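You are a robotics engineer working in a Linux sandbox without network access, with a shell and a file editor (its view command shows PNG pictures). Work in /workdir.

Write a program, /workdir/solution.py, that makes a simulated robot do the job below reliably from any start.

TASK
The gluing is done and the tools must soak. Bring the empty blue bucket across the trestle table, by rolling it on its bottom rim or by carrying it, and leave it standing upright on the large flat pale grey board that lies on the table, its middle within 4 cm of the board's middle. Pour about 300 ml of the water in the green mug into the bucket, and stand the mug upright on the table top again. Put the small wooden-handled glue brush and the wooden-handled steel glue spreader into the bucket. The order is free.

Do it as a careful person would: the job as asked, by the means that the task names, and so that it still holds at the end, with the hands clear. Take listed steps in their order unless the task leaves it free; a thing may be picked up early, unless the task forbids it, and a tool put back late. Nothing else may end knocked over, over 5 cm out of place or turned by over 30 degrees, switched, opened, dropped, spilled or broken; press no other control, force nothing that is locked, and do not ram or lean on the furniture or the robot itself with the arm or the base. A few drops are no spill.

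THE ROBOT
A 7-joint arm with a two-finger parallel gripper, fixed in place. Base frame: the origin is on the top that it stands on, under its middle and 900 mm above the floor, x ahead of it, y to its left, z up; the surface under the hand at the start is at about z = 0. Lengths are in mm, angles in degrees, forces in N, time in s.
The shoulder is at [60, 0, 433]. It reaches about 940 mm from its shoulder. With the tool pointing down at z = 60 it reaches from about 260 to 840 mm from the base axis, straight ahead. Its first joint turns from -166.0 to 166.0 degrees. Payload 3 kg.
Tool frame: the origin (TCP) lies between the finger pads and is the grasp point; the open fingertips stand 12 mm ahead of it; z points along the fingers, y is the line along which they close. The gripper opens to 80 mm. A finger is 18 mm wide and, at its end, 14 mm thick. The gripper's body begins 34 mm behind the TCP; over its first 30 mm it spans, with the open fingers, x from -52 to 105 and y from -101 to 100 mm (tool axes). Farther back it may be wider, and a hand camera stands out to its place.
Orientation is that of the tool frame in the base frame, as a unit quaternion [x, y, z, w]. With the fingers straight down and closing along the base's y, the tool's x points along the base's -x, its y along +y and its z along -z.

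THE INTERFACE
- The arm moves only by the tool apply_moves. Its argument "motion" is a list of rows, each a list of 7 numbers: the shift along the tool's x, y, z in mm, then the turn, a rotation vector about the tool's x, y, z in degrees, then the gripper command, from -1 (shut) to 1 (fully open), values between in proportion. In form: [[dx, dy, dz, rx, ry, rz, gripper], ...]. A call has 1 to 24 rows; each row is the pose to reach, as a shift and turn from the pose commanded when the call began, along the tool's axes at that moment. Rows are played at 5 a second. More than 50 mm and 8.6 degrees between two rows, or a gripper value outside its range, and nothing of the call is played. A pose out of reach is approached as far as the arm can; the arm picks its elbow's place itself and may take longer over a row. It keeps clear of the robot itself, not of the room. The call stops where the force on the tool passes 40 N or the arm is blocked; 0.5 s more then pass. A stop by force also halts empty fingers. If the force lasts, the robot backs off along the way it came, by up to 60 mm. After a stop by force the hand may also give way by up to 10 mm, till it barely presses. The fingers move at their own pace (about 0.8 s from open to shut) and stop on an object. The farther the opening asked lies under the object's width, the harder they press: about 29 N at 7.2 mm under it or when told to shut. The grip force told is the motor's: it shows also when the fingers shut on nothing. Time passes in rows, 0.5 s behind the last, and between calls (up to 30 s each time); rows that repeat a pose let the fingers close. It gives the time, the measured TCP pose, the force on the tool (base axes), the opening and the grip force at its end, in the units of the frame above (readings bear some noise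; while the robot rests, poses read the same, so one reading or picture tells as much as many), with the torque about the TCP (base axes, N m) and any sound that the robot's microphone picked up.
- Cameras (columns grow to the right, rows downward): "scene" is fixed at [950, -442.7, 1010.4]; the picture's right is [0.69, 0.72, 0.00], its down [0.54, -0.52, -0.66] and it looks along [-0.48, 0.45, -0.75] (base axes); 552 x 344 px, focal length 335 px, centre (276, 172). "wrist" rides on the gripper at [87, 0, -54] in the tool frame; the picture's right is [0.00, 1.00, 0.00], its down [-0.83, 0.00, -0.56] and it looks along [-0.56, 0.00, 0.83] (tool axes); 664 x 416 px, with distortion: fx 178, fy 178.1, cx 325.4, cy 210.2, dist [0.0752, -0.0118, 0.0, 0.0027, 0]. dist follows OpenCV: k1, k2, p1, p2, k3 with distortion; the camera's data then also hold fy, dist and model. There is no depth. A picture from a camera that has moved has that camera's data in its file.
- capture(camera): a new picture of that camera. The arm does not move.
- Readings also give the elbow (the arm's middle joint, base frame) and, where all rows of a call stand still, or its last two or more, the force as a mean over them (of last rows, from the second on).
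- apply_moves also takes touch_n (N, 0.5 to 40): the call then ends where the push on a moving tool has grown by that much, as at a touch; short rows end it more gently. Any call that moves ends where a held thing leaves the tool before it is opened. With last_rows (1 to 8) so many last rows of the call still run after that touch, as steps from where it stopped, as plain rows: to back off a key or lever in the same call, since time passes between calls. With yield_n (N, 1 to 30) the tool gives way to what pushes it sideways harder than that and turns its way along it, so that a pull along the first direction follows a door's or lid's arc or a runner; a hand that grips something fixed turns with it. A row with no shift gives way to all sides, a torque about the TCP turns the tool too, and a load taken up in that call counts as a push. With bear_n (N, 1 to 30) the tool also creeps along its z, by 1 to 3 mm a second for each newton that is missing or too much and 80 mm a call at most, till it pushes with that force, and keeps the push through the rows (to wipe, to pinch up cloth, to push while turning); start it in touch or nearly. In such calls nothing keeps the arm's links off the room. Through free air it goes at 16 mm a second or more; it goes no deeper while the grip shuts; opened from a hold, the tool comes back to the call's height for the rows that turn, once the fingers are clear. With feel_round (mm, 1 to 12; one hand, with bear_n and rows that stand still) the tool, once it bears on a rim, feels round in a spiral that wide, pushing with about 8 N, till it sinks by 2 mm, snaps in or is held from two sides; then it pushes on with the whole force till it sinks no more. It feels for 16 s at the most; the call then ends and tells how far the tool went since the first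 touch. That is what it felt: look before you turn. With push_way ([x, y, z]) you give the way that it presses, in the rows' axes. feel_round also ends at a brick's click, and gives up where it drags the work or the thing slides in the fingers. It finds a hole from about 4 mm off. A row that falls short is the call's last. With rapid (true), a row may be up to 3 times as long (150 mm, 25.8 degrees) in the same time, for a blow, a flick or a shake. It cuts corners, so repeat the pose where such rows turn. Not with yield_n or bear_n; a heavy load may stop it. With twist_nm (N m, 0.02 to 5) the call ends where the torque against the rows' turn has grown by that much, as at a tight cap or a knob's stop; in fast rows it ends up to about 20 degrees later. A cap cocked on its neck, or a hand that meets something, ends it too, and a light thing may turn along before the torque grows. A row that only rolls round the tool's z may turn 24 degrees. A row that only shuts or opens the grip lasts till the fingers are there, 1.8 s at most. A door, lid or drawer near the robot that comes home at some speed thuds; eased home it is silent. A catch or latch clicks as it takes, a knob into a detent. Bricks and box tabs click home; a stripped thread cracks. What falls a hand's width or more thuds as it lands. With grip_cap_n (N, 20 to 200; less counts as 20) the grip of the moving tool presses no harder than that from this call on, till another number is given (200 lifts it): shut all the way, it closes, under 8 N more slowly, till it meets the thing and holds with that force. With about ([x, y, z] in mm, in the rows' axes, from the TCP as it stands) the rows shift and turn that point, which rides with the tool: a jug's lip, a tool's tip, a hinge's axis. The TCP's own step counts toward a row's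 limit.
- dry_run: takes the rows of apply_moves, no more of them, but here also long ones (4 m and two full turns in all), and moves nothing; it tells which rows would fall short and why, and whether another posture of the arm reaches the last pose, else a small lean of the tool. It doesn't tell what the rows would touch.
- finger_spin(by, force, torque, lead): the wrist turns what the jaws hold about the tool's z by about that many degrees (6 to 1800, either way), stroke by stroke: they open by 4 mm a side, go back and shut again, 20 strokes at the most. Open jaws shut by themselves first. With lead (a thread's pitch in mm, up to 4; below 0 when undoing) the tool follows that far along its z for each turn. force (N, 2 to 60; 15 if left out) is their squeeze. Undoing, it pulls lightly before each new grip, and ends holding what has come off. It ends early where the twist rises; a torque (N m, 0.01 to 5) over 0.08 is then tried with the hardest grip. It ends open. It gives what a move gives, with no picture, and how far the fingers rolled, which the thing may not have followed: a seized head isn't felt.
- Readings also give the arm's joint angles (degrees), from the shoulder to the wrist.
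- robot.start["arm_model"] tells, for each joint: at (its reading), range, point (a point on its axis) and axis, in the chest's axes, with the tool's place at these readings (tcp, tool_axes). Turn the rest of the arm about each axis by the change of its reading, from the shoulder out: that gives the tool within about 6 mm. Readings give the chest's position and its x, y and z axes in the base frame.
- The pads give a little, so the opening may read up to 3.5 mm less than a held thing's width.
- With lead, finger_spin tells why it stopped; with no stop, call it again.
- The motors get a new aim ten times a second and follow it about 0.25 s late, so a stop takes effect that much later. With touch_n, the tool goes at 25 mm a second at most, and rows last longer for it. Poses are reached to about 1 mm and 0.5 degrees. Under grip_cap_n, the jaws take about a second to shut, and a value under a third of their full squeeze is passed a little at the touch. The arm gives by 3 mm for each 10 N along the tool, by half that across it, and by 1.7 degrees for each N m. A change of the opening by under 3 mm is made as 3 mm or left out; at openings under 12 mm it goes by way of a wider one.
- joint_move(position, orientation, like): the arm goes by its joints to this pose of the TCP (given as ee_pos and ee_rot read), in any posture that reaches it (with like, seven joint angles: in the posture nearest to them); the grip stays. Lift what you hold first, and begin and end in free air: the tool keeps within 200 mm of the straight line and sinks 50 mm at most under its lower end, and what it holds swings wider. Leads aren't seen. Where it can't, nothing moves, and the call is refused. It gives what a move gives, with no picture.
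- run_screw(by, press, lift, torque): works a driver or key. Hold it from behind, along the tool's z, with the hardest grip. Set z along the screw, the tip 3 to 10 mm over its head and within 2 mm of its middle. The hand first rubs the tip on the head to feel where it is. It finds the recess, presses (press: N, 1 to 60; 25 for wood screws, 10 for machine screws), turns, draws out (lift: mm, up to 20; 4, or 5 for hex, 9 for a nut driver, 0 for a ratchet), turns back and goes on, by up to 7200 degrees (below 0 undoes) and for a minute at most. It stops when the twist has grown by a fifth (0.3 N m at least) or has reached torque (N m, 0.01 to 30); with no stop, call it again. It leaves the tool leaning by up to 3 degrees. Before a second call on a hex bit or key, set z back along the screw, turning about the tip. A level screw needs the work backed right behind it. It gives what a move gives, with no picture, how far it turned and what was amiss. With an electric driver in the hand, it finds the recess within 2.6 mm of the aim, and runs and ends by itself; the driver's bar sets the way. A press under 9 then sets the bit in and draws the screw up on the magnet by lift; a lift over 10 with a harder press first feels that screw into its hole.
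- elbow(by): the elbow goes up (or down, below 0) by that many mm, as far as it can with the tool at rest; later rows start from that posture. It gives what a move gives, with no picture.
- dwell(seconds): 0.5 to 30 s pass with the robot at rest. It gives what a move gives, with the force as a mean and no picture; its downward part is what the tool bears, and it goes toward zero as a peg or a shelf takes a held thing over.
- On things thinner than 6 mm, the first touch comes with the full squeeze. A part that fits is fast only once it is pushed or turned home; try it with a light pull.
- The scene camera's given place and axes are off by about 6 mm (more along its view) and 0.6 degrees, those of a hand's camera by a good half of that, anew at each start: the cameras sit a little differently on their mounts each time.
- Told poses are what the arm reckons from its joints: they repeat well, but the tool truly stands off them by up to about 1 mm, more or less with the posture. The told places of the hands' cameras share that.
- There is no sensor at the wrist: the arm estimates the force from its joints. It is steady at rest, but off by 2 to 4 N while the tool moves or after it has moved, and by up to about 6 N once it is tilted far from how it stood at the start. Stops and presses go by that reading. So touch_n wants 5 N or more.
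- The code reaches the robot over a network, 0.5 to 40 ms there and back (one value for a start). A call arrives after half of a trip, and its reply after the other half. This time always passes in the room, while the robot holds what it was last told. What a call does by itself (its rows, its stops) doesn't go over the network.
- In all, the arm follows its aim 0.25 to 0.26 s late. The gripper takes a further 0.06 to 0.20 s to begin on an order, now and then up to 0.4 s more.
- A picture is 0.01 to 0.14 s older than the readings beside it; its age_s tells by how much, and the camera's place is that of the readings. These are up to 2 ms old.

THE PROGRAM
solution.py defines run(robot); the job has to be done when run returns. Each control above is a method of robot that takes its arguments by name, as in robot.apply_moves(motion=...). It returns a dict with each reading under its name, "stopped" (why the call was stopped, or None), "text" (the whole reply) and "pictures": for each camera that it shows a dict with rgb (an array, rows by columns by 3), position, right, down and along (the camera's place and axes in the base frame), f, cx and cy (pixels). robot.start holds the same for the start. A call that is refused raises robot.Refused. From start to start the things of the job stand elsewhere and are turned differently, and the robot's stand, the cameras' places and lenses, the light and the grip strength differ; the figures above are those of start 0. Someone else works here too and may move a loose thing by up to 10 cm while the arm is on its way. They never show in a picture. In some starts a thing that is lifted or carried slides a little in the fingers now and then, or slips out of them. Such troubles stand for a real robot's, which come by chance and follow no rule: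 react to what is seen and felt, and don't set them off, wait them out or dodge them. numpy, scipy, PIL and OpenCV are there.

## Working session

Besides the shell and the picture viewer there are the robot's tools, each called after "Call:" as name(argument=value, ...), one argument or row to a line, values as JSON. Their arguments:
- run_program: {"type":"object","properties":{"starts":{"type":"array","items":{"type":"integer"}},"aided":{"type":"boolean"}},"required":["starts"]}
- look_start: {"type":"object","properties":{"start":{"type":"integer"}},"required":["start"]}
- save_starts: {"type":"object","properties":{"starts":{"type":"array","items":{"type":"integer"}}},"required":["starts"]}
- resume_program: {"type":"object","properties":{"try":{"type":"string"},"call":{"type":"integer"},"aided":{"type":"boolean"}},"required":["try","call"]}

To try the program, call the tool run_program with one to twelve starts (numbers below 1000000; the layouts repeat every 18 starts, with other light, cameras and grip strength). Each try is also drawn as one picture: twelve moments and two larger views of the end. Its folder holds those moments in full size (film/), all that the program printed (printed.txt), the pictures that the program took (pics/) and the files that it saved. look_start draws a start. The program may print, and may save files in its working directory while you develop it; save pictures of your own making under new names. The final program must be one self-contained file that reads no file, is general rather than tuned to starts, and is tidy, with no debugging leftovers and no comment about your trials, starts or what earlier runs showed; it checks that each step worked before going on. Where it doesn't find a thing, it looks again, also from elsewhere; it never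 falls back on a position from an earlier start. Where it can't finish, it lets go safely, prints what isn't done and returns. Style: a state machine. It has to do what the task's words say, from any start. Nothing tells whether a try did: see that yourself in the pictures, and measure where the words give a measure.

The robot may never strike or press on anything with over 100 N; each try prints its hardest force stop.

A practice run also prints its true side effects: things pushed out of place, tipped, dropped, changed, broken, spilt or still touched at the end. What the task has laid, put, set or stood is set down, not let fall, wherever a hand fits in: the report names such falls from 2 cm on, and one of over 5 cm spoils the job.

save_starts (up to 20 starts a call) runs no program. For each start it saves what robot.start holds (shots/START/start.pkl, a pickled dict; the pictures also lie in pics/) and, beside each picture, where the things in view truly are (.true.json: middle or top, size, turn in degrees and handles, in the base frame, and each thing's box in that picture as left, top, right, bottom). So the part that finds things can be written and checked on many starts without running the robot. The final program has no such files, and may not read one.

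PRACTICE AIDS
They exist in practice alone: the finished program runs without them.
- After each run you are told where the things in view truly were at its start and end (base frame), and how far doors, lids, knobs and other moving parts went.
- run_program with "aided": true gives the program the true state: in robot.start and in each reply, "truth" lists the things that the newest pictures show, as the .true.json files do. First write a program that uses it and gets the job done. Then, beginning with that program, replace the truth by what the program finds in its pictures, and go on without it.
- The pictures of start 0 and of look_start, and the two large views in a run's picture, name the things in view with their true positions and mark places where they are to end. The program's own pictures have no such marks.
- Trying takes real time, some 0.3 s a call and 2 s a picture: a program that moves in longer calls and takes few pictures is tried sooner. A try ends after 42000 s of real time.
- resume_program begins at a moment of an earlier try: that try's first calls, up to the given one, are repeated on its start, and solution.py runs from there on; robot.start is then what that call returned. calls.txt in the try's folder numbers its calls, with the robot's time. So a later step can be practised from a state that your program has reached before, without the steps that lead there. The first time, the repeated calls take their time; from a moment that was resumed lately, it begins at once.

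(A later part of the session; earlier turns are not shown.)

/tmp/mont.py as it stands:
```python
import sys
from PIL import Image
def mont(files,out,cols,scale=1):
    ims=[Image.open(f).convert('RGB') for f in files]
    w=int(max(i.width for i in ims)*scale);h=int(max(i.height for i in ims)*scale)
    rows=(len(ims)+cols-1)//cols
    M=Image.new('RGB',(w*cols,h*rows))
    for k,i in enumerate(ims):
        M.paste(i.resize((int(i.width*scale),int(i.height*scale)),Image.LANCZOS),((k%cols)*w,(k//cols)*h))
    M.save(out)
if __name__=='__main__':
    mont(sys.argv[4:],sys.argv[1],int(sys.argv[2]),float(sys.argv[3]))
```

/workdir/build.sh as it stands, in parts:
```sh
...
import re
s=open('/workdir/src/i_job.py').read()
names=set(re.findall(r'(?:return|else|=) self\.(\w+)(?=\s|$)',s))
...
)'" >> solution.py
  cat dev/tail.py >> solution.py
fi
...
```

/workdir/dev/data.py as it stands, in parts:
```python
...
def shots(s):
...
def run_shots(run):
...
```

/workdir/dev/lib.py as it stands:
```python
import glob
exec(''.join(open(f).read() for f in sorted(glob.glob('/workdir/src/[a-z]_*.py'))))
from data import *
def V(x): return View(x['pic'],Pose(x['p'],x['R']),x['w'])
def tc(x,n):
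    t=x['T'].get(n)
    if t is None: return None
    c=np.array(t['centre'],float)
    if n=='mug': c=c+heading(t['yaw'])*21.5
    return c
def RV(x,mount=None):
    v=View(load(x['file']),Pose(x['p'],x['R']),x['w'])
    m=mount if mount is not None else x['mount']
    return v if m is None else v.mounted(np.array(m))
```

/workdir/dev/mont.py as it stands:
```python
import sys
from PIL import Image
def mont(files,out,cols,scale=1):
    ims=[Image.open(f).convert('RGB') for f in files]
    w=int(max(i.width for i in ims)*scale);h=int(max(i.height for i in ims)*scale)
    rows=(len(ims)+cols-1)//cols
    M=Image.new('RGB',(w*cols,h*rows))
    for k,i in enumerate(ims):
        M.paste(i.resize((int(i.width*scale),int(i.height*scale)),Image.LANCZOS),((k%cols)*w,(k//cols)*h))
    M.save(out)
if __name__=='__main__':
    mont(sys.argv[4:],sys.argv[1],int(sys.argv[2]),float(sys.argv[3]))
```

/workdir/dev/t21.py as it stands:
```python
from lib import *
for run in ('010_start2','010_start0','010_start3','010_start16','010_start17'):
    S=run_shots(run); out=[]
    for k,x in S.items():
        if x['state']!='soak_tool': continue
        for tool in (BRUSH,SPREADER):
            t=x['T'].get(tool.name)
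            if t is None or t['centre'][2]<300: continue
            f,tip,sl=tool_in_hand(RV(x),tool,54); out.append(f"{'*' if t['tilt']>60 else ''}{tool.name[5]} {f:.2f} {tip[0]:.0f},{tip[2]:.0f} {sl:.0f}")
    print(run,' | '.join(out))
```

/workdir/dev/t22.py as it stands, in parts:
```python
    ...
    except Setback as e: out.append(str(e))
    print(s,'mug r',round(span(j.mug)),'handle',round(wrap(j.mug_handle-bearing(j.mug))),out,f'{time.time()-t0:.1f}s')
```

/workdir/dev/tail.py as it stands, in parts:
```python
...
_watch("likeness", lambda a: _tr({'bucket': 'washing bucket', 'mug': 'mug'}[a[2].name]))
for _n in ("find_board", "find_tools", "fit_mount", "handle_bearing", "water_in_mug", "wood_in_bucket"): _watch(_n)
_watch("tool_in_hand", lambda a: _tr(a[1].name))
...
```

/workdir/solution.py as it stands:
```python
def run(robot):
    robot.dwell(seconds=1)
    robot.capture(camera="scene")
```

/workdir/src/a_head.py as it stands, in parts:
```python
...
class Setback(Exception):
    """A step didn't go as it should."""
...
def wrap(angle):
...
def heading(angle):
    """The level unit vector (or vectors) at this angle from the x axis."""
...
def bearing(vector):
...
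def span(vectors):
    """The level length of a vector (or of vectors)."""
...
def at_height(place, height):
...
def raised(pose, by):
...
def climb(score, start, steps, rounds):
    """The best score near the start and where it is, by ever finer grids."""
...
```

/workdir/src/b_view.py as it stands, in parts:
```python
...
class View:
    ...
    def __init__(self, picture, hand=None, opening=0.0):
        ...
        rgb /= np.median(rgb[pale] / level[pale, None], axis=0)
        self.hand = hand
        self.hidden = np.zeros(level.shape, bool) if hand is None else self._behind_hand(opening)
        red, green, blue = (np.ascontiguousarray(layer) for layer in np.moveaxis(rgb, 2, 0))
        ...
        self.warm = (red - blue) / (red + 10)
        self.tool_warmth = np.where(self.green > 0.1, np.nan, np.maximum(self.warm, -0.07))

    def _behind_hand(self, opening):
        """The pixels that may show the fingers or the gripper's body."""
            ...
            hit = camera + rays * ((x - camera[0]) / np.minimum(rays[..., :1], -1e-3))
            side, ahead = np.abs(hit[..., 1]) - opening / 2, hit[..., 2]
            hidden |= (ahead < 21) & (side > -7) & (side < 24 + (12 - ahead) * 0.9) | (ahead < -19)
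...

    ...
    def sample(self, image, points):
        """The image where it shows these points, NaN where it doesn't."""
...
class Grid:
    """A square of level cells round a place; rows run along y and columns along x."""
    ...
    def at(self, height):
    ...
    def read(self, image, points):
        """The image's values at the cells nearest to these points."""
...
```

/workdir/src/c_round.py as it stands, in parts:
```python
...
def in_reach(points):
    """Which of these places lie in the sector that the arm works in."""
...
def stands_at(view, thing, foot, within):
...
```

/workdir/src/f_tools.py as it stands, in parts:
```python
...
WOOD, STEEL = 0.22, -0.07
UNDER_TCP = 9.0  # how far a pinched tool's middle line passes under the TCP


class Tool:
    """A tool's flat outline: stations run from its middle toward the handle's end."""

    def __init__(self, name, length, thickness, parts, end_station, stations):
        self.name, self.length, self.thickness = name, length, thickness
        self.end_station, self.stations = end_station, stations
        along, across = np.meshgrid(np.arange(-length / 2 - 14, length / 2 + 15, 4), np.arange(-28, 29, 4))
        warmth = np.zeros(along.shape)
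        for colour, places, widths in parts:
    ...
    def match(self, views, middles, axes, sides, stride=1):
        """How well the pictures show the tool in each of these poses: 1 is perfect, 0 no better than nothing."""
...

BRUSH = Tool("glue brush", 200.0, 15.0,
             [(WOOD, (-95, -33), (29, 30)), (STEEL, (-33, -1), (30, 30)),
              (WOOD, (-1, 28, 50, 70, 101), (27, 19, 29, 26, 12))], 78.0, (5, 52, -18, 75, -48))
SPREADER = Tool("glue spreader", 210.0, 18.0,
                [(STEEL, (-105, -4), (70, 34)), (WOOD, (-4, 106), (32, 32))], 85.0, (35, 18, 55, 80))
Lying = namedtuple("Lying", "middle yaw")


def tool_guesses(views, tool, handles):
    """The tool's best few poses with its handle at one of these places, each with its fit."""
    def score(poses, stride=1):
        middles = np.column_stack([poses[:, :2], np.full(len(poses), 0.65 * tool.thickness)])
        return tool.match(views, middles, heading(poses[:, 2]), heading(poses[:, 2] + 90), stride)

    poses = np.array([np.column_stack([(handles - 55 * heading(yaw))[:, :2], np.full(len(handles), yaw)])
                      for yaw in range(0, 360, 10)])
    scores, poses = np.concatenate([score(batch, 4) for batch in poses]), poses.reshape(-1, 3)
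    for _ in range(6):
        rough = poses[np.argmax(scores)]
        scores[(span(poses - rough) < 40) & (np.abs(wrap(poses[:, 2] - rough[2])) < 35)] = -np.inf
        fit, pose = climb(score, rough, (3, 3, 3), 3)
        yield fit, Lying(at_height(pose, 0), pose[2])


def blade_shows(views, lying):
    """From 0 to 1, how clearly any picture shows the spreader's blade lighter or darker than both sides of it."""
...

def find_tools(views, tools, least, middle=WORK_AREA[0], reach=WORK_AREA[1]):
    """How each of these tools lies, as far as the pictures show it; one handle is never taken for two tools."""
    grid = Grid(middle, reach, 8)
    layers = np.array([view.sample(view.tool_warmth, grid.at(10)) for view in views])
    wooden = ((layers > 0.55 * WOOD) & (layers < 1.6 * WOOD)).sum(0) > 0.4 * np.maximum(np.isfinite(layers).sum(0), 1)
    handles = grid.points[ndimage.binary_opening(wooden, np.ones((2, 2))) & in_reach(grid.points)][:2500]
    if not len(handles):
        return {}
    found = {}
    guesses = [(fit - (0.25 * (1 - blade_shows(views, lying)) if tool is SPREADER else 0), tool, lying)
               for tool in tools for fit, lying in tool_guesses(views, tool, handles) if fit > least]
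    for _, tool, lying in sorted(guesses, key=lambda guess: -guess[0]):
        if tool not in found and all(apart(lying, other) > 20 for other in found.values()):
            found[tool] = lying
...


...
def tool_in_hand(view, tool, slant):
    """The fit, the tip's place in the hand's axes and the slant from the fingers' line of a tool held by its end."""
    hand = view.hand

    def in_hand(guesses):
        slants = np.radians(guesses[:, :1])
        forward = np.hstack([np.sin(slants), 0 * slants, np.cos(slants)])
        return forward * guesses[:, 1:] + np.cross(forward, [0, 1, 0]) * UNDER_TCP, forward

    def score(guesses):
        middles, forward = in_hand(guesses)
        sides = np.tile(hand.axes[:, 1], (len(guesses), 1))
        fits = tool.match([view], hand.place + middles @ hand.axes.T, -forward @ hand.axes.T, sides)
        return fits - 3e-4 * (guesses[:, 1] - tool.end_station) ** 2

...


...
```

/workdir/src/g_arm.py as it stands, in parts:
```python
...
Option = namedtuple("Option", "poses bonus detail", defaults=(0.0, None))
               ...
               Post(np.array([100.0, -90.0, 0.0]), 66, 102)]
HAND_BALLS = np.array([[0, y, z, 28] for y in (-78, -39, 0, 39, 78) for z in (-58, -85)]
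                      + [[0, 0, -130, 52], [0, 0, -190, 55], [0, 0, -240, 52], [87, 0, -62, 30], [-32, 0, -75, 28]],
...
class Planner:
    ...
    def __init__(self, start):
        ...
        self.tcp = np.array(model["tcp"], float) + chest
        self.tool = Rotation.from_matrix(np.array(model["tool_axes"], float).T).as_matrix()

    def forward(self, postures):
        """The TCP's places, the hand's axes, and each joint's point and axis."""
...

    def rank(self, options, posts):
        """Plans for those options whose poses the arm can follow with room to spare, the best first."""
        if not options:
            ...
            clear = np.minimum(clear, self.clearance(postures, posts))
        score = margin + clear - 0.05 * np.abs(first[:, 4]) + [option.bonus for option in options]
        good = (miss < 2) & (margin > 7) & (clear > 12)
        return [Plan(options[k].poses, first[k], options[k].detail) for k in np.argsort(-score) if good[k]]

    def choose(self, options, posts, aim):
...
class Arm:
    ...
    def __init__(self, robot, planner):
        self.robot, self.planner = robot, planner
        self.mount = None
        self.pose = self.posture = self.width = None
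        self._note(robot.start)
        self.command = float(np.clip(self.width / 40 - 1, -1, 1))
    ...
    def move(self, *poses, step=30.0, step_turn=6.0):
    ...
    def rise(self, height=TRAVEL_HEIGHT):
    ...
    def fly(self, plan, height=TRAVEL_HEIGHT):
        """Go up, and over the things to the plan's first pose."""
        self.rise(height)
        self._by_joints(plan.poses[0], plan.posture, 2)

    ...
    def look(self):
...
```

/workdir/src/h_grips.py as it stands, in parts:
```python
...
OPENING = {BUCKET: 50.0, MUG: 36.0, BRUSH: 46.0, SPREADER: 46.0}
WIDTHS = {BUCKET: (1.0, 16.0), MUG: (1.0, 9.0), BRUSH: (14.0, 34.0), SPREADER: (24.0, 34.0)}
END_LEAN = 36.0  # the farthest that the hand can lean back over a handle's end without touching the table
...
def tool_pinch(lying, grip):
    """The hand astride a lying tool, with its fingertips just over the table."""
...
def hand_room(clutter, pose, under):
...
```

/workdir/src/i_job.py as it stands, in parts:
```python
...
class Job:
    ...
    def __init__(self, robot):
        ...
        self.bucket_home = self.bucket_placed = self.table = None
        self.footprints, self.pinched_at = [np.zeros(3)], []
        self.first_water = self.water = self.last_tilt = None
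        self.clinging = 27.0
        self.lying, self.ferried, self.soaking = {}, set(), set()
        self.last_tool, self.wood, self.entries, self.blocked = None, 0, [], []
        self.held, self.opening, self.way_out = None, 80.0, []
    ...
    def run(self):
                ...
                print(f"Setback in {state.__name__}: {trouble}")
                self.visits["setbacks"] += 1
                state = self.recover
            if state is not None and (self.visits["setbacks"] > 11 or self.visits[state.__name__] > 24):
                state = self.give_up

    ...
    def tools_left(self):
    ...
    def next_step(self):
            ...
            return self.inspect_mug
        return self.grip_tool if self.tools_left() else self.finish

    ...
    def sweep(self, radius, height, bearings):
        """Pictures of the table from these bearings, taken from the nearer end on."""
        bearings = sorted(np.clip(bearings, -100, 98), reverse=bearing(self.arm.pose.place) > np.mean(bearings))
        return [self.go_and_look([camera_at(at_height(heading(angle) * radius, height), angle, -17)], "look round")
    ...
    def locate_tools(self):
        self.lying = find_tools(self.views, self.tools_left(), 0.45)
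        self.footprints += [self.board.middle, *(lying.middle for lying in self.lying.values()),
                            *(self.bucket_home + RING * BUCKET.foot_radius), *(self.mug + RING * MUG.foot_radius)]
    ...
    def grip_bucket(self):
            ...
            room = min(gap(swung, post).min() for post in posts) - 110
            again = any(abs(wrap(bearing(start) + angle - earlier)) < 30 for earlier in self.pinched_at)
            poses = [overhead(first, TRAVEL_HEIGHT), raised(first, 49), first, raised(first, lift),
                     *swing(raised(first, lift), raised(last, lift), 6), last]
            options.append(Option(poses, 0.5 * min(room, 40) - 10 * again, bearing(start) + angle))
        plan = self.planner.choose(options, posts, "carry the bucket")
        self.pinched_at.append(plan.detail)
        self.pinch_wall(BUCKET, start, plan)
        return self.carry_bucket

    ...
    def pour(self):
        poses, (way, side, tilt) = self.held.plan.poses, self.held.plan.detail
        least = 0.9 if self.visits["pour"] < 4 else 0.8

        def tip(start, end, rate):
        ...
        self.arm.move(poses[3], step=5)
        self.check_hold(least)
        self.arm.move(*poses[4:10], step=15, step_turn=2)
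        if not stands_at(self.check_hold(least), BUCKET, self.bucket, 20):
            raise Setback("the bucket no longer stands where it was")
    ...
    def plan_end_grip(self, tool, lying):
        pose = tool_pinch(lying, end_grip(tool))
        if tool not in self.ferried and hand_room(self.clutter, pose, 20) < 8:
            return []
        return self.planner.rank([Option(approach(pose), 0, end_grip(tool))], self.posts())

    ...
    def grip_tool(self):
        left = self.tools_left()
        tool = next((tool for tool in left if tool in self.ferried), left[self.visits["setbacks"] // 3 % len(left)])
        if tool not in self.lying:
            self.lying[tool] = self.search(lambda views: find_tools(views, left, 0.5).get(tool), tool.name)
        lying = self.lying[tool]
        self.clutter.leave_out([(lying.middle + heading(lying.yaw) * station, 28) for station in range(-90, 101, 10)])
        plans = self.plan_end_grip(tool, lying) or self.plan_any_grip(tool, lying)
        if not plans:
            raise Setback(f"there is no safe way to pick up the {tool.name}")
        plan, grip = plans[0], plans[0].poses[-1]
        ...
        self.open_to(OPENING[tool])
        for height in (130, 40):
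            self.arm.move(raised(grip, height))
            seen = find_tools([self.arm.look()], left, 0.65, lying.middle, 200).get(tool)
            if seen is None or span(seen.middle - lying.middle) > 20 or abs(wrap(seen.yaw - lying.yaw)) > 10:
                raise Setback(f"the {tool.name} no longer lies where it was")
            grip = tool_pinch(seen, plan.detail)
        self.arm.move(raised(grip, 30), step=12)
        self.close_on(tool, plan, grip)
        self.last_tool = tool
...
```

```bash
cd /workdir && cp -r src /tmp/src_011 && python3 - <<'E'
import re
def sub(path, old, new, count=1):
    s=open(path).read()
    assert s.count(old)>=1, (path, old)
    assert count!=1 or s.count(old)==1, (path, old, s.count(old))
    open(path,'w').write(s.replace(old,new))

sub('src/b_view.py','''        self.tool_warmth = np.where(self.green > 0.1, np.nan, np.maximum(self.warm, -0.07))
''','''        gaudy = (self.green > 0.1) | ndimage.binary_dilation(self.warm > 0.45, iterations=2)
        self.tool_warmth = np.where(gaudy, np.nan, np.clip(self.warm, -0.07, 0.36))
''')

f='src/f_tools.py'
sub(f,'''UNDER_TCP = 9.0  # how far a pinched tool's middle line passes under the TCP


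class Tool:
    """A tool's flat outline: stations run from its middle toward the handle's end."""

    def __init__(self, name, length, thickness, parts, end_station, stations):
        self.name, self.length, self.thickness = name, length, thickness
        self.end_station, self.stations = end_station, stations
        along, across = np.meshgrid(np.arange(-length / 2 - 14, length / 2 + 15, 4), np.arange(-28, 29, 4))
''','''PINCH_HEIGHT = 17.0  # the TCP's height over the table as it takes a tool by its end


class Outline:
    """How a lying tool looks from above. Its parts have widths at stations from its middle toward the handle."""

    def __init__(self, height, parts, odds=0.0):
        self.height, self.odds = height, odds
        end = parts[-1][1][-1] + 13
        along, across = np.meshgrid(np.arange(-end, end + 1, 4), np.arange(-28, 29, 4))
''')
sub(f,'''BRUSH = Tool("glue brush", 200.0, 15.0,
             [(WOOD, (-95, -33), (29, 30)), (STEEL, (-33, -1), (30, 30)),
              (WOOD, (-1, 28, 50, 70, 101), (27, 19, 29, 26, 12))], 78.0, (5, 52, -18, 75, -48))
SPREADER = Tool("glue spreader", 210.0, 18.0,
                [(STEEL, (-105, -4), (70, 34)), (WOOD, (-4, 106), (32, 32))], 85.0, (35, 18, 55, 80))
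Lying = namedtuple("Lying", "middle yaw")


def tool_guesses(views, tool, handles):
    """The tool's best few poses with its handle at one of these places, each with its fit."""
    def score(poses, stride=1):
        middles = np.column_stack([poses[:, :2], np.full(len(poses), 0.65 * tool.thickness)])
        return tool.match(views, middles, heading(poses[:, 2]), heading(poses[:, 2] + 90), stride)

    poses = np.array([np.column_stack([(handles - 55 * heading(yaw))[:, :2], np.full(len(handles), yaw)])
                      for yaw in range(0, 360, 10)])
    scores, poses = np.concatenate([score(batch, 4) for batch in poses]), poses.reshape(-1, 3)
    for _ in range(6):
        rough = poses[np.argmax(scores)]
        scores[(span(poses - rough) < 40) & (np.abs(wrap(poses[:, 2] - rough[2])) < 35)] = -np.inf
        fit, pose = climb(score, rough, (3, 3, 3), 3)
        yield fit, Lying(at_height(pose, 0), pose[2])
''','''Tool = namedtuple("Tool", "name length end_station stations outlines")
Lying = namedtuple("Lying", "middle yaw")
BRUSH_FLAT = Outline(15.0, [(WOOD, (-95, -33), (29, 30)), (STEEL, (-33, -1), (30, 30)),
                            (WOOD, (-1, 28, 50, 70, 101), (27, 19, 29, 26, 12))])
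BRUSH_ON_EDGE = Outline(30.0, [(WOOD, (-97, -33), (14, 17)), (STEEL, (-33, -1), (16, 16)), (WOOD, (-1, 101), (12, 12))],
                        odds=-0.1)
SPREADER_FLAT = Outline(18.0, [(STEEL, (-105, -4), (70, 34)), (WOOD, (-4, 106), (32, 32))])
BRUSH = Tool("glue brush", 200.0, 78.0, (5, 52, -18, 75, -48), (BRUSH_FLAT, BRUSH_ON_EDGE))
SPREADER = Tool("glue spreader", 210.0, 85.0, (35, 18, 55, 80), (SPREADER_FLAT,))


def lying_fits(views, outline, poses, stride=1):
    """How well the pictures show the outline on the table in each of these poses (x, y, yaw)."""
    middles = np.column_stack([poses[:, :2], np.full(len(poses), 0.67 * outline.height)])
    return outline.match(views, middles, heading(poses[:, 2]), heading(poses[:, 2] + 90), stride) + outline.odds


def settle(views, outline, rough):
    """The outline's fit at the best pose near a rough one, and that pose."""
    fit, pose = climb(lambda poses: lying_fits(views, outline, poses), rough, (3, 3, 3), 3)
    return fit, Lying(at_height(pose, 0), pose[2])


def tool_guesses(views, outline, handles):
    """The outline's best few poses with its handle at one of these places, each with its fit."""
    poses = np.array([np.column_stack([(handles - 55 * heading(yaw))[:, :2], np.full(len(handles), yaw)])
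                      for yaw in range(0, 360, 10)])
    scores, poses = np.concatenate([lying_fits(views, outline, batch, 4) for batch in poses]), poses.reshape(-1, 3)
    for _ in range(6):
        rough = poses[np.argmax(scores)]
        scores[(span(poses - rough) < 40) & (np.abs(wrap(poses[:, 2] - rough[2])) < 35)] = -np.inf
        yield settle(views, outline, rough)


def alike(one, other):
    return span(one.middle - other.middle) < 20 and abs(wrap(one.yaw - other.yaw)) < 10
''')
sub(f,'''def find_tools(views, tools, least, middle=WORK_AREA[0], reach=WORK_AREA[1]):
    """How each of these tools lies, as far as the pictures show it; one handle is never taken for two tools."""
    grid = Grid(middle, reach, 8)
    layers = np.array([view.sample(view.tool_warmth, grid.at(10)) for view in views])
    wooden = ((layers > 0.55 * WOOD) & (layers < 1.6 * WOOD)).sum(0) > 0.4 * np.maximum(np.isfinite(layers).sum(0), 1)
    handles = grid.points[ndimage.binary_opening(wooden, np.ones((2, 2))) & in_reach(grid.points)][:2500]
    if not len(handles):
        return {}
    found = {}
    guesses = [(fit - (0.25 * (1 - blade_shows(views, lying)) if tool is SPREADER else 0), tool, lying)
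               for tool in tools for fit, lying in tool_guesses(views, tool, handles) if fit > least]
    for _, tool, lying in sorted(guesses, key=lambda guess: -guess[0]):
''','''def wooden_places(views, area, height):
    """Places at which most pictures show a piece of pale wood at this height."""
    grid = Grid(*area, 4)
    layers = np.array([view.sample(view.tool_warmth, grid.at(height)) for view in views])
    wooden = ((layers > 0.55 * WOOD) & (layers < 1.6 * WOOD)).sum(0) > 0.4 * np.maximum(np.isfinite(layers).sum(0), 1)
    wooden = ndimage.binary_opening(wooden, np.ones((2, 2))) & in_reach(grid.points)
    return grid.points[::2, ::2][wooden[::2, ::2]][:3000]


def find_tools(views, tools, least, area=WORK_AREA, mistakes=()):
    """How each of these tools lies, as far as the pictures show it; one handle is never taken for two tools."""
    guesses, found = [], {}
    for tool in tools:
        for outline in tool.outlines:
            handles = wooden_places(views, area, 0.67 * outline.height)
            for fit, lying in tool_guesses(views, outline, handles) if len(handles) else ():
                fit -= 0.12 * sum(mistaken is tool and alike(lying, where) for mistaken, where in mistakes)
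                if fit > least:
                    guesses.append((fit - 0.25 * (tool is SPREADER and 1 - blade_shows(views, lying)), tool, lying))
    for _, tool, lying in sorted(guesses, key=lambda guess: -guess[0]):
''')
sub(f,'''    def in_hand(guesses):
        slants = np.radians(guesses[:, :1])
        forward = np.hstack([np.sin(slants), 0 * slants, np.cos(slants)])
        return forward * guesses[:, 1:] + np.cross(forward, [0, 1, 0]) * UNDER_TCP, forward

    def score(guesses):
        middles, forward = in_hand(guesses)
        sides = np.tile(hand.axes[:, 1], (len(guesses), 1))
        fits = tool.match([view], hand.place + middles @ hand.axes.T, -forward @ hand.axes.T, sides)
''','''    def in_hand(guesses):
        slants = np.radians(guesses[:, :1])
        forward = np.hstack([np.sin(slants), 0 * slants, np.cos(slants)])
        return forward * guesses[:, 1:] + np.cross(forward, [0, 1, 0]) * (PINCH_HEIGHT - outline.height / 2), forward

    def score(guesses):
        middles, forward = in_hand(guesses)
        sides = np.tile(hand.axes[:, 1], (len(guesses), 1))
        fits = outline.match([view], hand.place + middles @ hand.axes.T, -forward @ hand.axes.T, sides)
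''')
sub(f,'''    hand = view.hand

''','''    hand, outline = view.hand, BRUSH_ON_EDGE if tool is BRUSH and view.opening < 15 else tool.outlines[0]

''')
sub('src/b_view.py','''        self.hand = hand
''','''        self.hand, self.opening = hand, opening
''')
sub('src/b_view.py','self._behind_hand(opening)','self._behind_hand()')
sub('src/b_view.py','def _behind_hand(self, opening):','def _behind_hand(self):')
sub('src/b_view.py','np.abs(hit[..., 1]) - opening / 2','np.abs(hit[..., 1]) - self.opening / 2')
E
cat > dev/t33.py <<'E'
# close-up benchmark
from lib import *
import sys,time
rows=[]
for run in sorted(glob.glob('/workdir/runs/01[01]_start*')):
    run=run.split('/')[-1]
    S=run_shots(run); seen=set()
    for k,x in S.items():
        if x['state']!='grip_tool' or x['p'][2]<30: continue
        c=[(span(np.array(x['T'][t.name]['centre'])-x['p']),t) for t in (BRUSH,SPREADER) if t.name in x['T']]
        if not c: continue
        tool=min(c,key=lambda a:a[0])[1]; tr=x['T'][tool.name]
        key=(tool.name,round(x['p'][2]/50),tuple(np.round(np.array(tr['centre'])/8)))
        if key in seen: continue
        seen.add(key)
        v=RV(x); t0=time.time(); true=Lying(at_height(tr['centre'],0),tr['yaw'])
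        fits=[settle([v],o,np.r_[true.middle[:2],true.yaw]) for o in tool.outlines]
        f,l=max(fits,key=lambda a:a[0])
        s=''
        if x['p'][2]>100:
            g=find_tools([v],[BRUSH,SPREADER],0.6,(true.middle,200)).get(tool)
            if g is None or not alike(g,true): s='MISS'
        d=l.middle-true.middle
        rows.append((x['p'][2]>100,tool.name,f,d@heading(true.yaw),d@heading(true.yaw+90),wrap(l.yaw-true.yaw)))
        if f<0.7 or s or tr['tilt']>5: print(run,k,tool.name,round(x['p'][2]),'tilt',tr['tilt'],[round(a[0],2) for a in fits],np.round(rows[-1][3:],1),s,f'{time.time()-t0:.1f}s')
for hi in (True,False):
    for n in (BRUSH.name,SPREADER.name):
        a=np.array([r[2:] for r in rows if r[0]==hi and r[1]==n])
        print(hi,n,len(a),'fit',np.percentile(a[:,0],[0,10,50]),'along',np.percentile(a[:,1],[0,50,100]),'across',np.percentile(a[:,2],[0,50,100]),'yaw',np.percentile(a[:,3],[0,100]))
E
cd dev && time python3 t33.py
```

```text
010_start16 34 glue brush 61 tilt 0 [np.float64(0.39), np.float64(-0.02)] [ 0.3 -0.5  1.8]  0.1s
010_start3 43 glue spreader 57 tilt 0 [np.float64(0.0)] [  7.6 -10.8  -9.4]  0.0s
011_start1 34 glue brush 53 tilt 0 [np.float64(0.54), np.float64(0.05)] [2.4 0.  1.3]  0.1s
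011_start10 34 glue brush 58 tilt 0 [np.float64(0.63), np.float64(0.2)] [-3.3  0.8  0.2]  0.1s
011_start11 113 glue brush 144 tilt 180 [np.float64(0.93), np.float64(0.16)] [ 0.7 -1.8  0.5]  0.8s
011_start11 114 glue brush 54 tilt 180 [np.float64(0.91), np.float64(0.18)] [ 1.7 -3.1  0.5]  0.1s
011_start11 121 glue brush 144 tilt 180 [np.float64(0.93), np.float64(0.14)] [ 0.4 -2.3  0. ]  0.9s
011_start11 122 glue brush 54 tilt 180 [np.float64(0.91), np.float64(0.16)] [ 1.2 -2.6  0. ]  0.1s
011_start11 129 glue brush 144 tilt 180 [np.float64(0.93), np.float64(0.14)] [-0.1 -1.8  0.5]  0.9s
011_start11 130 glue brush 54 tilt 180 [np.float64(0.91), np.float64(0.19)] [ 1.  -2.6  0.5]  0.1s
011_start11 138 glue brush 147 tilt 180 [np.float64(0.9), np.float64(0.23)] [-2.5 -1.2 -0.5]  0.8s
011_start11 139 glue brush 57 tilt 180 [np.float64(0.88), np.float64(0.21)] [-2.4 -1.9 -0.5]  0.1s
011_start15 70 glue brush 147 tilt 90 [np.float64(0.59), np.float64(0.81)] [-1.4 -0.  -0.5]  0.8s
011_start4 87 glue brush 57 tilt 0 [np.float64(-0.25), np.float64(-0.36)] [ 9.7 -9.   7.9]  0.1s
011_start4 110 glue brush 148 tilt 180 [np.float64(0.9), np.float64(0.14)] [0. 0. 0.]  0.8s
011_start4 111 glue brush 56 tilt 180 [np.float64(0.65), np.float64(0.07)] [ 0.6 -0.3  0. ]  0.1s
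011_start5 68 glue spreader 58 tilt 0 [np.float64(0.63)] [-0.8 -8.8  1.4]  0.0s
011_start7 89 glue spreader 57 tilt 0 [np.float64(0.64)] [-9.7  3.   5.4]  0.0s
011_start9 87 glue spreader 147 tilt 180 [np.float64(0.96)] [ 0.2 -0.7 -1.1]  0.7s
011_start9 88 glue spreader 57 tilt 180 [np.float64(0.94)] [-0.3 -1.  -1.3]  0.0s
True glue brush 60 fit [0.81 0.85 0.9 ] along [-3.61 -0.59  1.24] across [-2.3  -0.2   1.27] yaw [-1.2   0.72]
True glue spreader 33 fit [0.91 0.94 0.95] along [-3.37  1.3   2.61] across [-1.57 -0.45  1.45] yaw [-1.08  1.2 ]
False glue brush 58 fit [-0.25  0.76  0.88] along [-5.26 -0.81  9.68] across [-9.03 -0.32  1.58] yaw [-1.2   7.92]
False glue spreader 34 fit [0.   0.83 0.93] along [-9.72  1.2   7.59] across [-10.84  -0.42   2.98] yaw [-9.36  5.4 ]
real	1m32.859s
user	1m32.358s
sys	0m2.239s
```

```bash
cd /workdir/dev && python3 - <<'E'
from data import *
from mont import mont
fs=[]
for run,k in (('010_start16',34),('011_start1',34),('011_start10',34),('011_start4',111),('010_start3',43),('011_start4',87),('011_start5',68),('011_start7',89)):
    S=run_shots(run); fs.append(S[k]['file'])
    print(run,k,[[ (n[5:8],S[j]['T'][n]['centre'][:2],S[j]['T'][n]['yaw']) for n in ('glue brush','glue spreader') if n in S[j]['T'] and np.hypot(*(np.array(S[j]['T'][n]['centre'])-S[k]['p'])[:2])<130] for j in (k-1,k)])
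mont(fs,'/tmp/m.png',2,0.9)
E
```

```text
010_start16 34 [[('bru', [645.0, -557.0], -114.0)], [('bru', [619.0, -508.0], -122.0)]]
011_start1 34 [[('bru', [803.0, 115.0], 97.0)], [('bru', [746.0, 115.0], 104.0)]]
011_start10 34 [[('bru', [869.0, 80.0], -29.0)], [('bru', [869.0, 80.0], -29.0)]]
011_start4 111 [[('bru', [646.0, -21.0], -16.0)], [('bru', [646.0, -21.0], -16.0)]]
010_start3 43 [[('bru', [436.0, -301.0], 20.0)], []]
011_start4 87 [[('bru', [470.0, -90.0], 0.0)], [('bru', [512.0, -120.0], -2.0)]]
011_start5 68 [[('spr', [530.0, -62.0], -100.0)], [('spr', [579.0, -89.0], -102.0)]]
011_start7 89 [[('spr', [529.0, 28.0], 40.0)], [('spr', [591.0, 62.0], 40.0)]]
```

View /tmp/m.png

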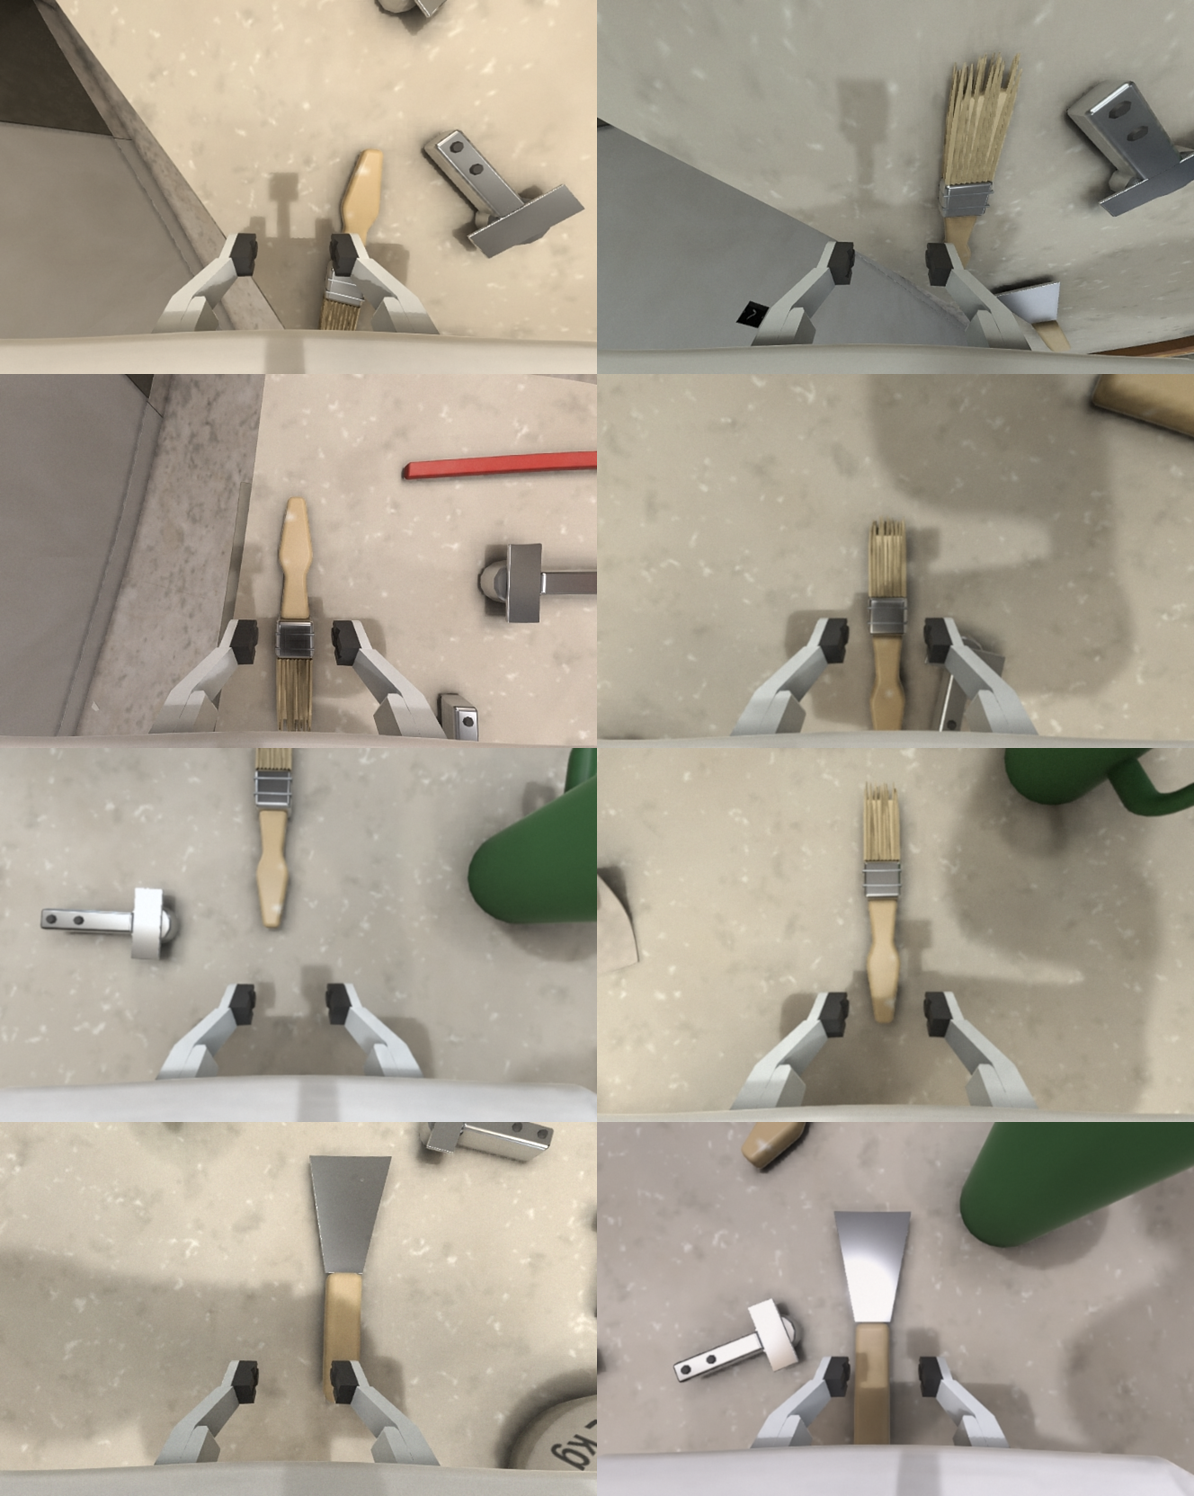

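```bash
cd /workdir && python3 - <<'E'
def sub(path, old, new):
    s=open(path).read()
    assert s.count(old)==1, (path, old, s.count(old))
    open(path,'w').write(s.replace(old,new))

f='src/g_arm.py'
sub(f,'''HAND_BALLS =''','''LEFTMOST = 90.0  # beyond this bearing the arm comes near the robot's own mast
HAND_BALLS =''')
sub(f,'''        self.tool = Rotation.from_matrix(np.array(model["tool_axes"], float).T).as_matrix()
''','''        self.tool = Rotation.from_matrix(np.array(model["tool_axes"], float).T).as_matrix()
        self.failed = []
''')
sub(f,'''    def rank(self, options, posts):
''','''    def failures(self, places, turns):
        """How many plans that ended near each of these poses have gone wrong."""
        return sum((np.linalg.norm(places - pose.place, axis=-1) < 25) & ((turns * pose.axes).sum((-2, -1)) > 2.88)
                   for pose in self.failed)

    def rank(self, options, posts):
''')
sub(f,'''        score = margin + clear - 0.05 * np.abs(first[:, 4]) + [option.bonus for option in options]
''','''        behind = np.maximum(0, np.degrees(np.arctan2(places[..., 1], places[..., 0])).max(1) - LEFTMOST)
        score = margin + clear - 0.05 * np.abs(first[:, 4]) + [option.bonus for option in options]
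        score -= 3 * behind + 12 * self.failures(places[:, -1], turns[:, -1])
''')
sub(f,'''        self.mount = None
        self.pose = self.posture = self.width = None
''','''        self.mount = self.plan = None
        self.pose = self.posture = self.width = None
''')
sub(f,'''        self.rise(height)
        self._by_joints''','''        self.plan = plan
        self.rise(height)
        self._by_joints''')

sub('src/h_grips.py','BRUSH: (14.0, 34.0)','BRUSH: (6.0, 34.0)')

f='src/i_job.py'
sub(f,'''        self.footprints, self.pinched_at = [np.zeros(3)], []
''','''        self.footprints = [np.zeros(3)]
''')
sub(f,'''        self.lying, self.ferried, self.soaking = {}, set(), set()
''','''        self.lying, self.mistakes, self.ferried, self.soaking = {}, [], set(), set()
''')
sub(f,'''                self.visits["setbacks"] += 1
                state = self.recover
            if state is not None and (self.visits["setbacks"] > 11 or self.visits[state.__name__] > 24):
''','''                self.planner.failed += self.arm.plan.poses[-1:] if self.arm.plan else []
                state = self.recover
            if state is not None and self.visits[state.__name__] >= (25 if state == self.recover else 50):
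''')
sub(f,'''np.clip(bearings, -100, 98)''','''np.clip(bearings, -100, LEFTMOST + 6)''')
sub(f,'''        self.lying = find_tools(self.views, self.tools_left(), 0.45)
''','''        self.lying = find_tools(self.views, self.tools_left(), 0.45, mistakes=self.mistakes)
''')
sub(f,'''            again = any(abs(wrap(bearing(start) + angle - earlier)) < 30 for earlier in self.pinched_at)
''','')
sub(f,'''            options.append(Option(poses, 0.5 * min(room, 40) - 10 * again, bearing(start) + angle))
        plan = self.planner.choose(options, posts, "carry the bucket")
        self.pinched_at.append(plan.detail)
        self.pinch_wall(BUCKET, start, plan)
''','''            options.append(Option(poses, 0.5 * min(room, 40)))
        self.pinch_wall(BUCKET, start, self.planner.choose(options, posts, "carry the bucket"))
''')
sub(f,'''        least = 0.9 if self.visits["pour"] < 4 else 0.8
''','')
sub(f,'''        self.check_hold(least)
        self.arm.move(*poses[4:10], step=15, step_turn=2)
        if not stands_at(self.check_hold(least), BUCKET''','''        self.check_hold(0.8)
        self.arm.move(*poses[4:10], step=15, step_turn=2)
        if not stands_at(self.check_hold(0.78), BUCKET''')
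sub(f,'''        if tool not in self.ferried and hand_room(self.clutter, pose, 20) < 8:
            return []
''','''        cramped = tool not in self.ferried and hand_room(self.clutter, pose, 20) < 8
        if cramped or self.planner.failures(*pose) > 2:
            return []
''')
sub(f,'''        left = self.tools_left()
        tool = next((tool for tool in left if tool in self.ferried), left[self.visits["setbacks"] // 3 % len(left)])
        if tool not in self.lying:
            self.lying[tool] = self.search(lambda views: find_tools(views, left, 0.5).get(tool), tool.name)
        lying = self.lying[tool]
''','''        left = self.tools_left()
        tool = min(left, key=lambda tool: self.visits[tool.name] // 3 - 0.5 * (tool in self.ferried))
        self.visits[tool.name] += 1
        if tool not in self.lying:
            doubts, self.mistakes = self.mistakes, []
            self.lying[tool] = self.search(
                lambda views: find_tools(views, left, 0.5, mistakes=doubts).get(tool), tool.name)
        lying = self.lying[tool]
''')
sub(f,'''        for height in (130, 40):
            self.arm.move(raised(grip, height))
            seen = find_tools([self.arm.look()], left, 0.65, lying.middle, 200).get(tool)
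            if seen is None or span(seen.middle - lying.middle) > 20 or abs(wrap(seen.yaw - lying.yaw)) > 10:
                raise Setback(f"the {tool.name} no longer lies where it was")
            grip = tool_pinch(seen, plan.detail)
        self.arm.move(raised(grip, 30), step=12)
''','''        self.arm.move(raised(grip, 130))
        seen = find_tools([self.arm.look()], left, 0.62, (lying.middle, 200)).get(tool)
        if seen is None or not alike(seen, lying):
            self.mistakes.append((tool, lying))
            raise Setback(f"the {tool.name} doesn't lie where it seemed to")
        self.arm.move(raised(tool_pinch(seen, plan.detail), 40))
        fit, seen = lies_near(self.arm.look(), tool, seen)
        if fit < 0.5:
            raise Setback(f"the {tool.name} no longer lies where it was")
        grip = tool_pinch(seen, plan.detail)
        self.arm.move(raised(grip, 30), step=12)
''')
sub('src/f_tools.py','''def alike(one, other):
''','''def lies_near(view, tool, lying):
    """The tool's fit and pose in a picture, if it has barely moved."""
    return max((settle([view], outline, np.r_[lying.middle[:2], lying.yaw]) for outline in tool.outlines),
               key=lambda result: result[0])


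def alike(one, other):
''')
sub('dev/tail.py','"find_board", "find_tools",','"find_board", "find_tools", "lies_near",')
E
cat > dev/t34.py <<'E'
# survey benchmark
from lib import *
import sys,time
sets=[]
for run in sorted(glob.glob('/workdir/runs/01[01]_start*')):
    run=run.split('/')[-1]
    S=run_shots(run)
    ks=[k for k in S if S[k]['state']=='survey']
    trios=[(k,k+1,k+2) for k in ks if k-1 not in ks and k+2 in ks]; seen=set()
    for t in trios:
        T={}
        for k in t: T.update(S[k]['T'])
        key=tuple(tuple(np.round(np.array(T[n]['centre'])/30)) for n in ('glue brush','glue spreader','washing bucket') if n in T)
        if key in seen: continue
        seen.add(key); sets.append((run,t,[S[k] for k in t]))
for s in range(18,27):
    S=shots(s); sets.append((f's{s}',(0,1,2),S[:3]))
sets=sets[int(sys.argv[1])::2]
tt=[]; n=0
for run,t,xs in sets:
    vs=[RV(x) if 'mount' in x else V(x) for x in xs]
    T={}
    for x in xs: T.update(x['T'])
    b=T.get('washing bucket')
    left=[tool for tool in (BRUSH,SPREADER) if not (tool.name in T and T[tool.name]['centre'][2]>40)]
    left=[tool for tool in left if tool.name in T]
    t0=time.time(); f=find_tools(vs,left,0.45); tt.append(time.time()-t0)
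    for tool in left:
        tr=T[tool.name]; true=Lying(at_height(tr['centre'],0),tr['yaw']); n+=1
        if tool not in f or not alike(f[tool],true): print(run,t,tool.name,'true',tr['centre'],tr['yaw'],tr['tilt'],'got',f.get(tool))
print(len(sets),n,'time',np.percentile(tt,[50,100]))
E
./build.sh nopour; cd dev; (python3 t34.py 0 > /tmp/a0.txt 2>&1 &) ; timeout 560 python3 t34.py 1; sleep 10; cat /tmp/a0.txt
```

```text
STATES = 'carry_bucket ferry_tool finish give_up grip_bucket grip_mug grip_tool inspect_board inspect_bucket inspect_mug locate_tools pour recover return_mug soak_tool survey'
src/i_job.py: 87
010_start0 (47, 48, 49) glue brush true [143.0, 475.0, 39.0] -97.0 11 got None
010_start0 (68, 69, 70) glue brush true [144.0, 475.0, 38.0] -96.0 10 got None
010_start16 (88, 89, 90) glue brush true [392.0, 244.0, 31.0] -131.0 6 got None
010_start3 (64, 65, 66) glue brush true [305.0, 298.0, 33.0] -134.0 7 got None
s23 (0, 1, 2) glue brush true [812.0, 120.0, 8.0] -69.0 0 got None
s25 (0, 1, 2) glue brush true [796.0, 14.0, 8.0] 151.0 0 got None
61 102 time [5.37 7.3 ]
```

```bash
cd /workdir/dev; cat /tmp/a0.txt; sed -n 85,88p ../src/i_job.py; cat > t35.py <<'E'
from lib import *
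for s in (23,25,18,20):
    S=shots(s); xs=S[:3]; vs=[V(x) for x in xs]; T={}
    for x in xs: T.update(x['T'])
    tr=T['glue brush']; true=Lying(at_height(tr['centre'],0),tr['yaw'])
    h=wooden_places(vs,WORK_AREA,10)
    print(s,len(h),'near',(span(h-true.middle)<100).sum(),settle(vs,BRUSH_FLAT,np.r_[true.middle[:2],true.yaw])[0],[(round(f,2),l.middle.round()[:2]) for f,l in tool_guesses(vs,BRUSH_FLAT,h)][:4])
E
python3 t35.py
```

```text
010_start0 (56, 57, 58) glue brush true [143.0, 475.0, 39.0] -97.0 11 got None
010_start16 (78, 79, 80) glue brush true [392.0, 244.0, 34.0] -132.0 7 got None
010_start3 (54, 55, 56) glue brush true [305.0, 298.0, 35.0] -134.0 8 got None
011_start5 (1, 2, 3) glue brush true [812.0, 120.0, 8.0] -69.0 0 got None
011_start7 (1, 2, 3) glue brush true [796.0, 14.0, 8.0] 151.0 0 got None
s24 (0, 1, 2) glue brush true [812.0, 11.0, 8.0] 146.0 0 got None
62 113 time [5.38 7.5 ]
    def sweep(self, radius, height, bearings):
        """Pictures of the table from these bearings, taken from the nearer end on."""
        bearings = sorted(np.clip(bearings, -100, LEFTMOST + 6), reverse=bearing(self.arm.pose.place) > np.mean(bearings))
        return [self.go_and_look([camera_at(at_height(heading(angle) * radius, height), angle, -17)], "look round")
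23 505 near 74 0.31701624172334414 [(np.float64(0.32), array([809., 117.])), (np.float64(0.18), array([1022., -210.])), (np.float64(0.13), array([505., 386.])), (np.float64(0.11), array([-72., 723.]))]
25 691 near 60 0.4101940560604173 [(np.float64(0.41), array([790.,  18.])), (np.float64(0.21), array([897., -53.])), (np.float64(0.19), array([817.,   3.])), (np.float64(0.2), array([873., -71.]))]
18 417 near 83 0.5906514133175154 [(np.float64(0.59), array([863., 106.])), (np.float64(0.28), array([758., 180.])), (np.float64(0.3), array([840., 127.])), (np.float64(0.21), array([931.,  37.]))]
20 377 near 72 0.75345680221785 [(np.float64(0.75), array([864.,  56.])), (np.float64(0.41), array([888.,  38.])), (np.float64(0.31), array([782., 114.])), (np.float64(0.24), array([957., -27.]))]
```

```bash
cd /workdir && grep -a "find_tools" runs/011_start5/log.txt | head -2 | cut -c1-170; grep -a "find_tools" runs/011_start7/log.txt | head -2 | cut -c1-170; python3 - <<'E'
p='/workdir/src/i_job.py'
s=open(p).read()
old='''        bearings = sorted(np.clip(bearings, -100, LEFTMOST + 6), reverse=bearing(self.arm.pose.place) > np.mean(bearings))
'''
new='''        from_left = bearing(self.arm.pose.place) > np.mean(bearings)
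'''
assert old in s
s=s.replace(old,new).replace('''"look round")
                for angle in bearings]''','''"look round")
                for angle in sorted(np.clip(bearings, -100, LEFTMOST + 6), reverse=from_left)]''')
open(p,'w').write(s)
E
./build.sh nopour; cd dev; sed -i 's/^for run in .*/for run in ("010_start2","010_start0","011_start5","011_start6","011_start9","011_start12","011_start13"):/' t21.py; python3 t21.py | cut -c1-260; cat t22.py | head -50
```

```text
[  29.5 c18]   find_tools  => {glue spreader: ([577.4 311.1   0. ], 127.48)} (2.3s)
[ 108.8 c62]   find_tools  => {glue spreader: ([576.9 311.5   0. ], 127.48), glue brush: ([810.9 118.7   0. ], 290.72)} (3.4s)
[  30.1 c18]   find_tools  => {glue spreader: ([612.4 217.2   0. ], 325.80)} (2.1s)
[  97.1 c50]   find_tools  => {glue spreader: ([612.8 217.    0. ], 325.32), glue brush: ([798.7  13.7   0. ], 150.72)} (2.5s)
STATES = 'carry_bucket ferry_tool finish give_up grip_bucket grip_mug grip_tool inspect_board inspect_bucket inspect_mug locate_tools pour recover return_mug soak_tool survey'
010_start2 b 0.91 140,114 54 | *b 0.36 145,100 59 | b 0.90 140,113 54 | *b 0.46 140,113 54 | b 0.90 139,113 54 | *b 0.41 138,108 55 | s 0.94 151,118 54 | *s 0.68 145,126 51 | b 0.93 138,112 54 | *b 0.56 138,113 54
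010_start0 b 0.87 134,124 50 | *b 0.51 138,117 53 | s 0.96 145,128 51 | *s 0.70 140,139 47 | s 0.96 146,125 52 | *s 0.70 138,144 46
011_start5 b 0.85 136,119 52 | *b 0.27 127,132 47 | s 0.95 147,129 51 | *s 0.74 154,113 56
011_start6 b 0.90 112,143 41 | *b 0.49 112,145 41 | s 0.92 146,123 52 | *s 0.76 144,131 50
011_start9 b 0.83 132,121 50 | *b 0.65 131,123 50 | *s 0.92 145,125 52 | *s 0.74 141,137 48
011_start12 s 0.94 147,128 51 | *s 0.79 149,124 52 | b 0.86 136,119 52 | *b 0.69 137,119 52
011_start13 b 0.89 133,124 50 | *b 0.66 125,131 47 | s 0.89 142,136 49 | *s 0.81 144,137 49
from lib import *
import pickle, sys, time
class FakeRobot:
    class Refused(Exception): pass
def q4max(pl,plan):
    q=plan.posture[None]; m=0
    for a,b in zip(plan.poses,plan.poses[1:]):
        for p in straight(a,b,6):
            q,_=pl.solve(q,p.place[None],p.axes[None],8,0.03); m=max(m,q[0,3])
    return round(m)
for s in range(18):
    st=pickle.load(open(f'/workdir/shots/{s}/start.pkl','rb'))
    T={t['name']:t for t in json.load(open(glob.glob(f'/workdir/shots/{s}/pics/*scene.true.json')[0]))['things']}
    r=FakeRobot(); r.start=st
    j=Job(r); t0=time.time()
    c=lambda n: at_height(T[n]['centre'],0)
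    j.bucket=c('washing bucket'); j.board=Board(at_height(c('board offcut'),8),T['board offcut']['yaw'])
    j.mug=c('mug')+heading(T['mug']['yaw'])*21.5; j.mug_handle=None
    out=[]
    def pw(thing,foot,plan): out.append((thing.name,q4max(j.planner,plan),round(span(plan.poses[2].place))))
    j.pinch_wall=pw
    try: j.grip_bucket()
    except Setback as e: out.append(str(e))
    j.bucket=j.board.middle; j.mug_handle=T['mug']['yaw']+180; j.first_water=400
    try: j.grip_mug()
    except Setback as e: out.append(str(e))
    print(s,'mug r',round(span(j.mug)),'handle',round(wrap(j.mug_handle-bearing(j.mug))),out,f'{time.time()-t0:.1f}s')
```

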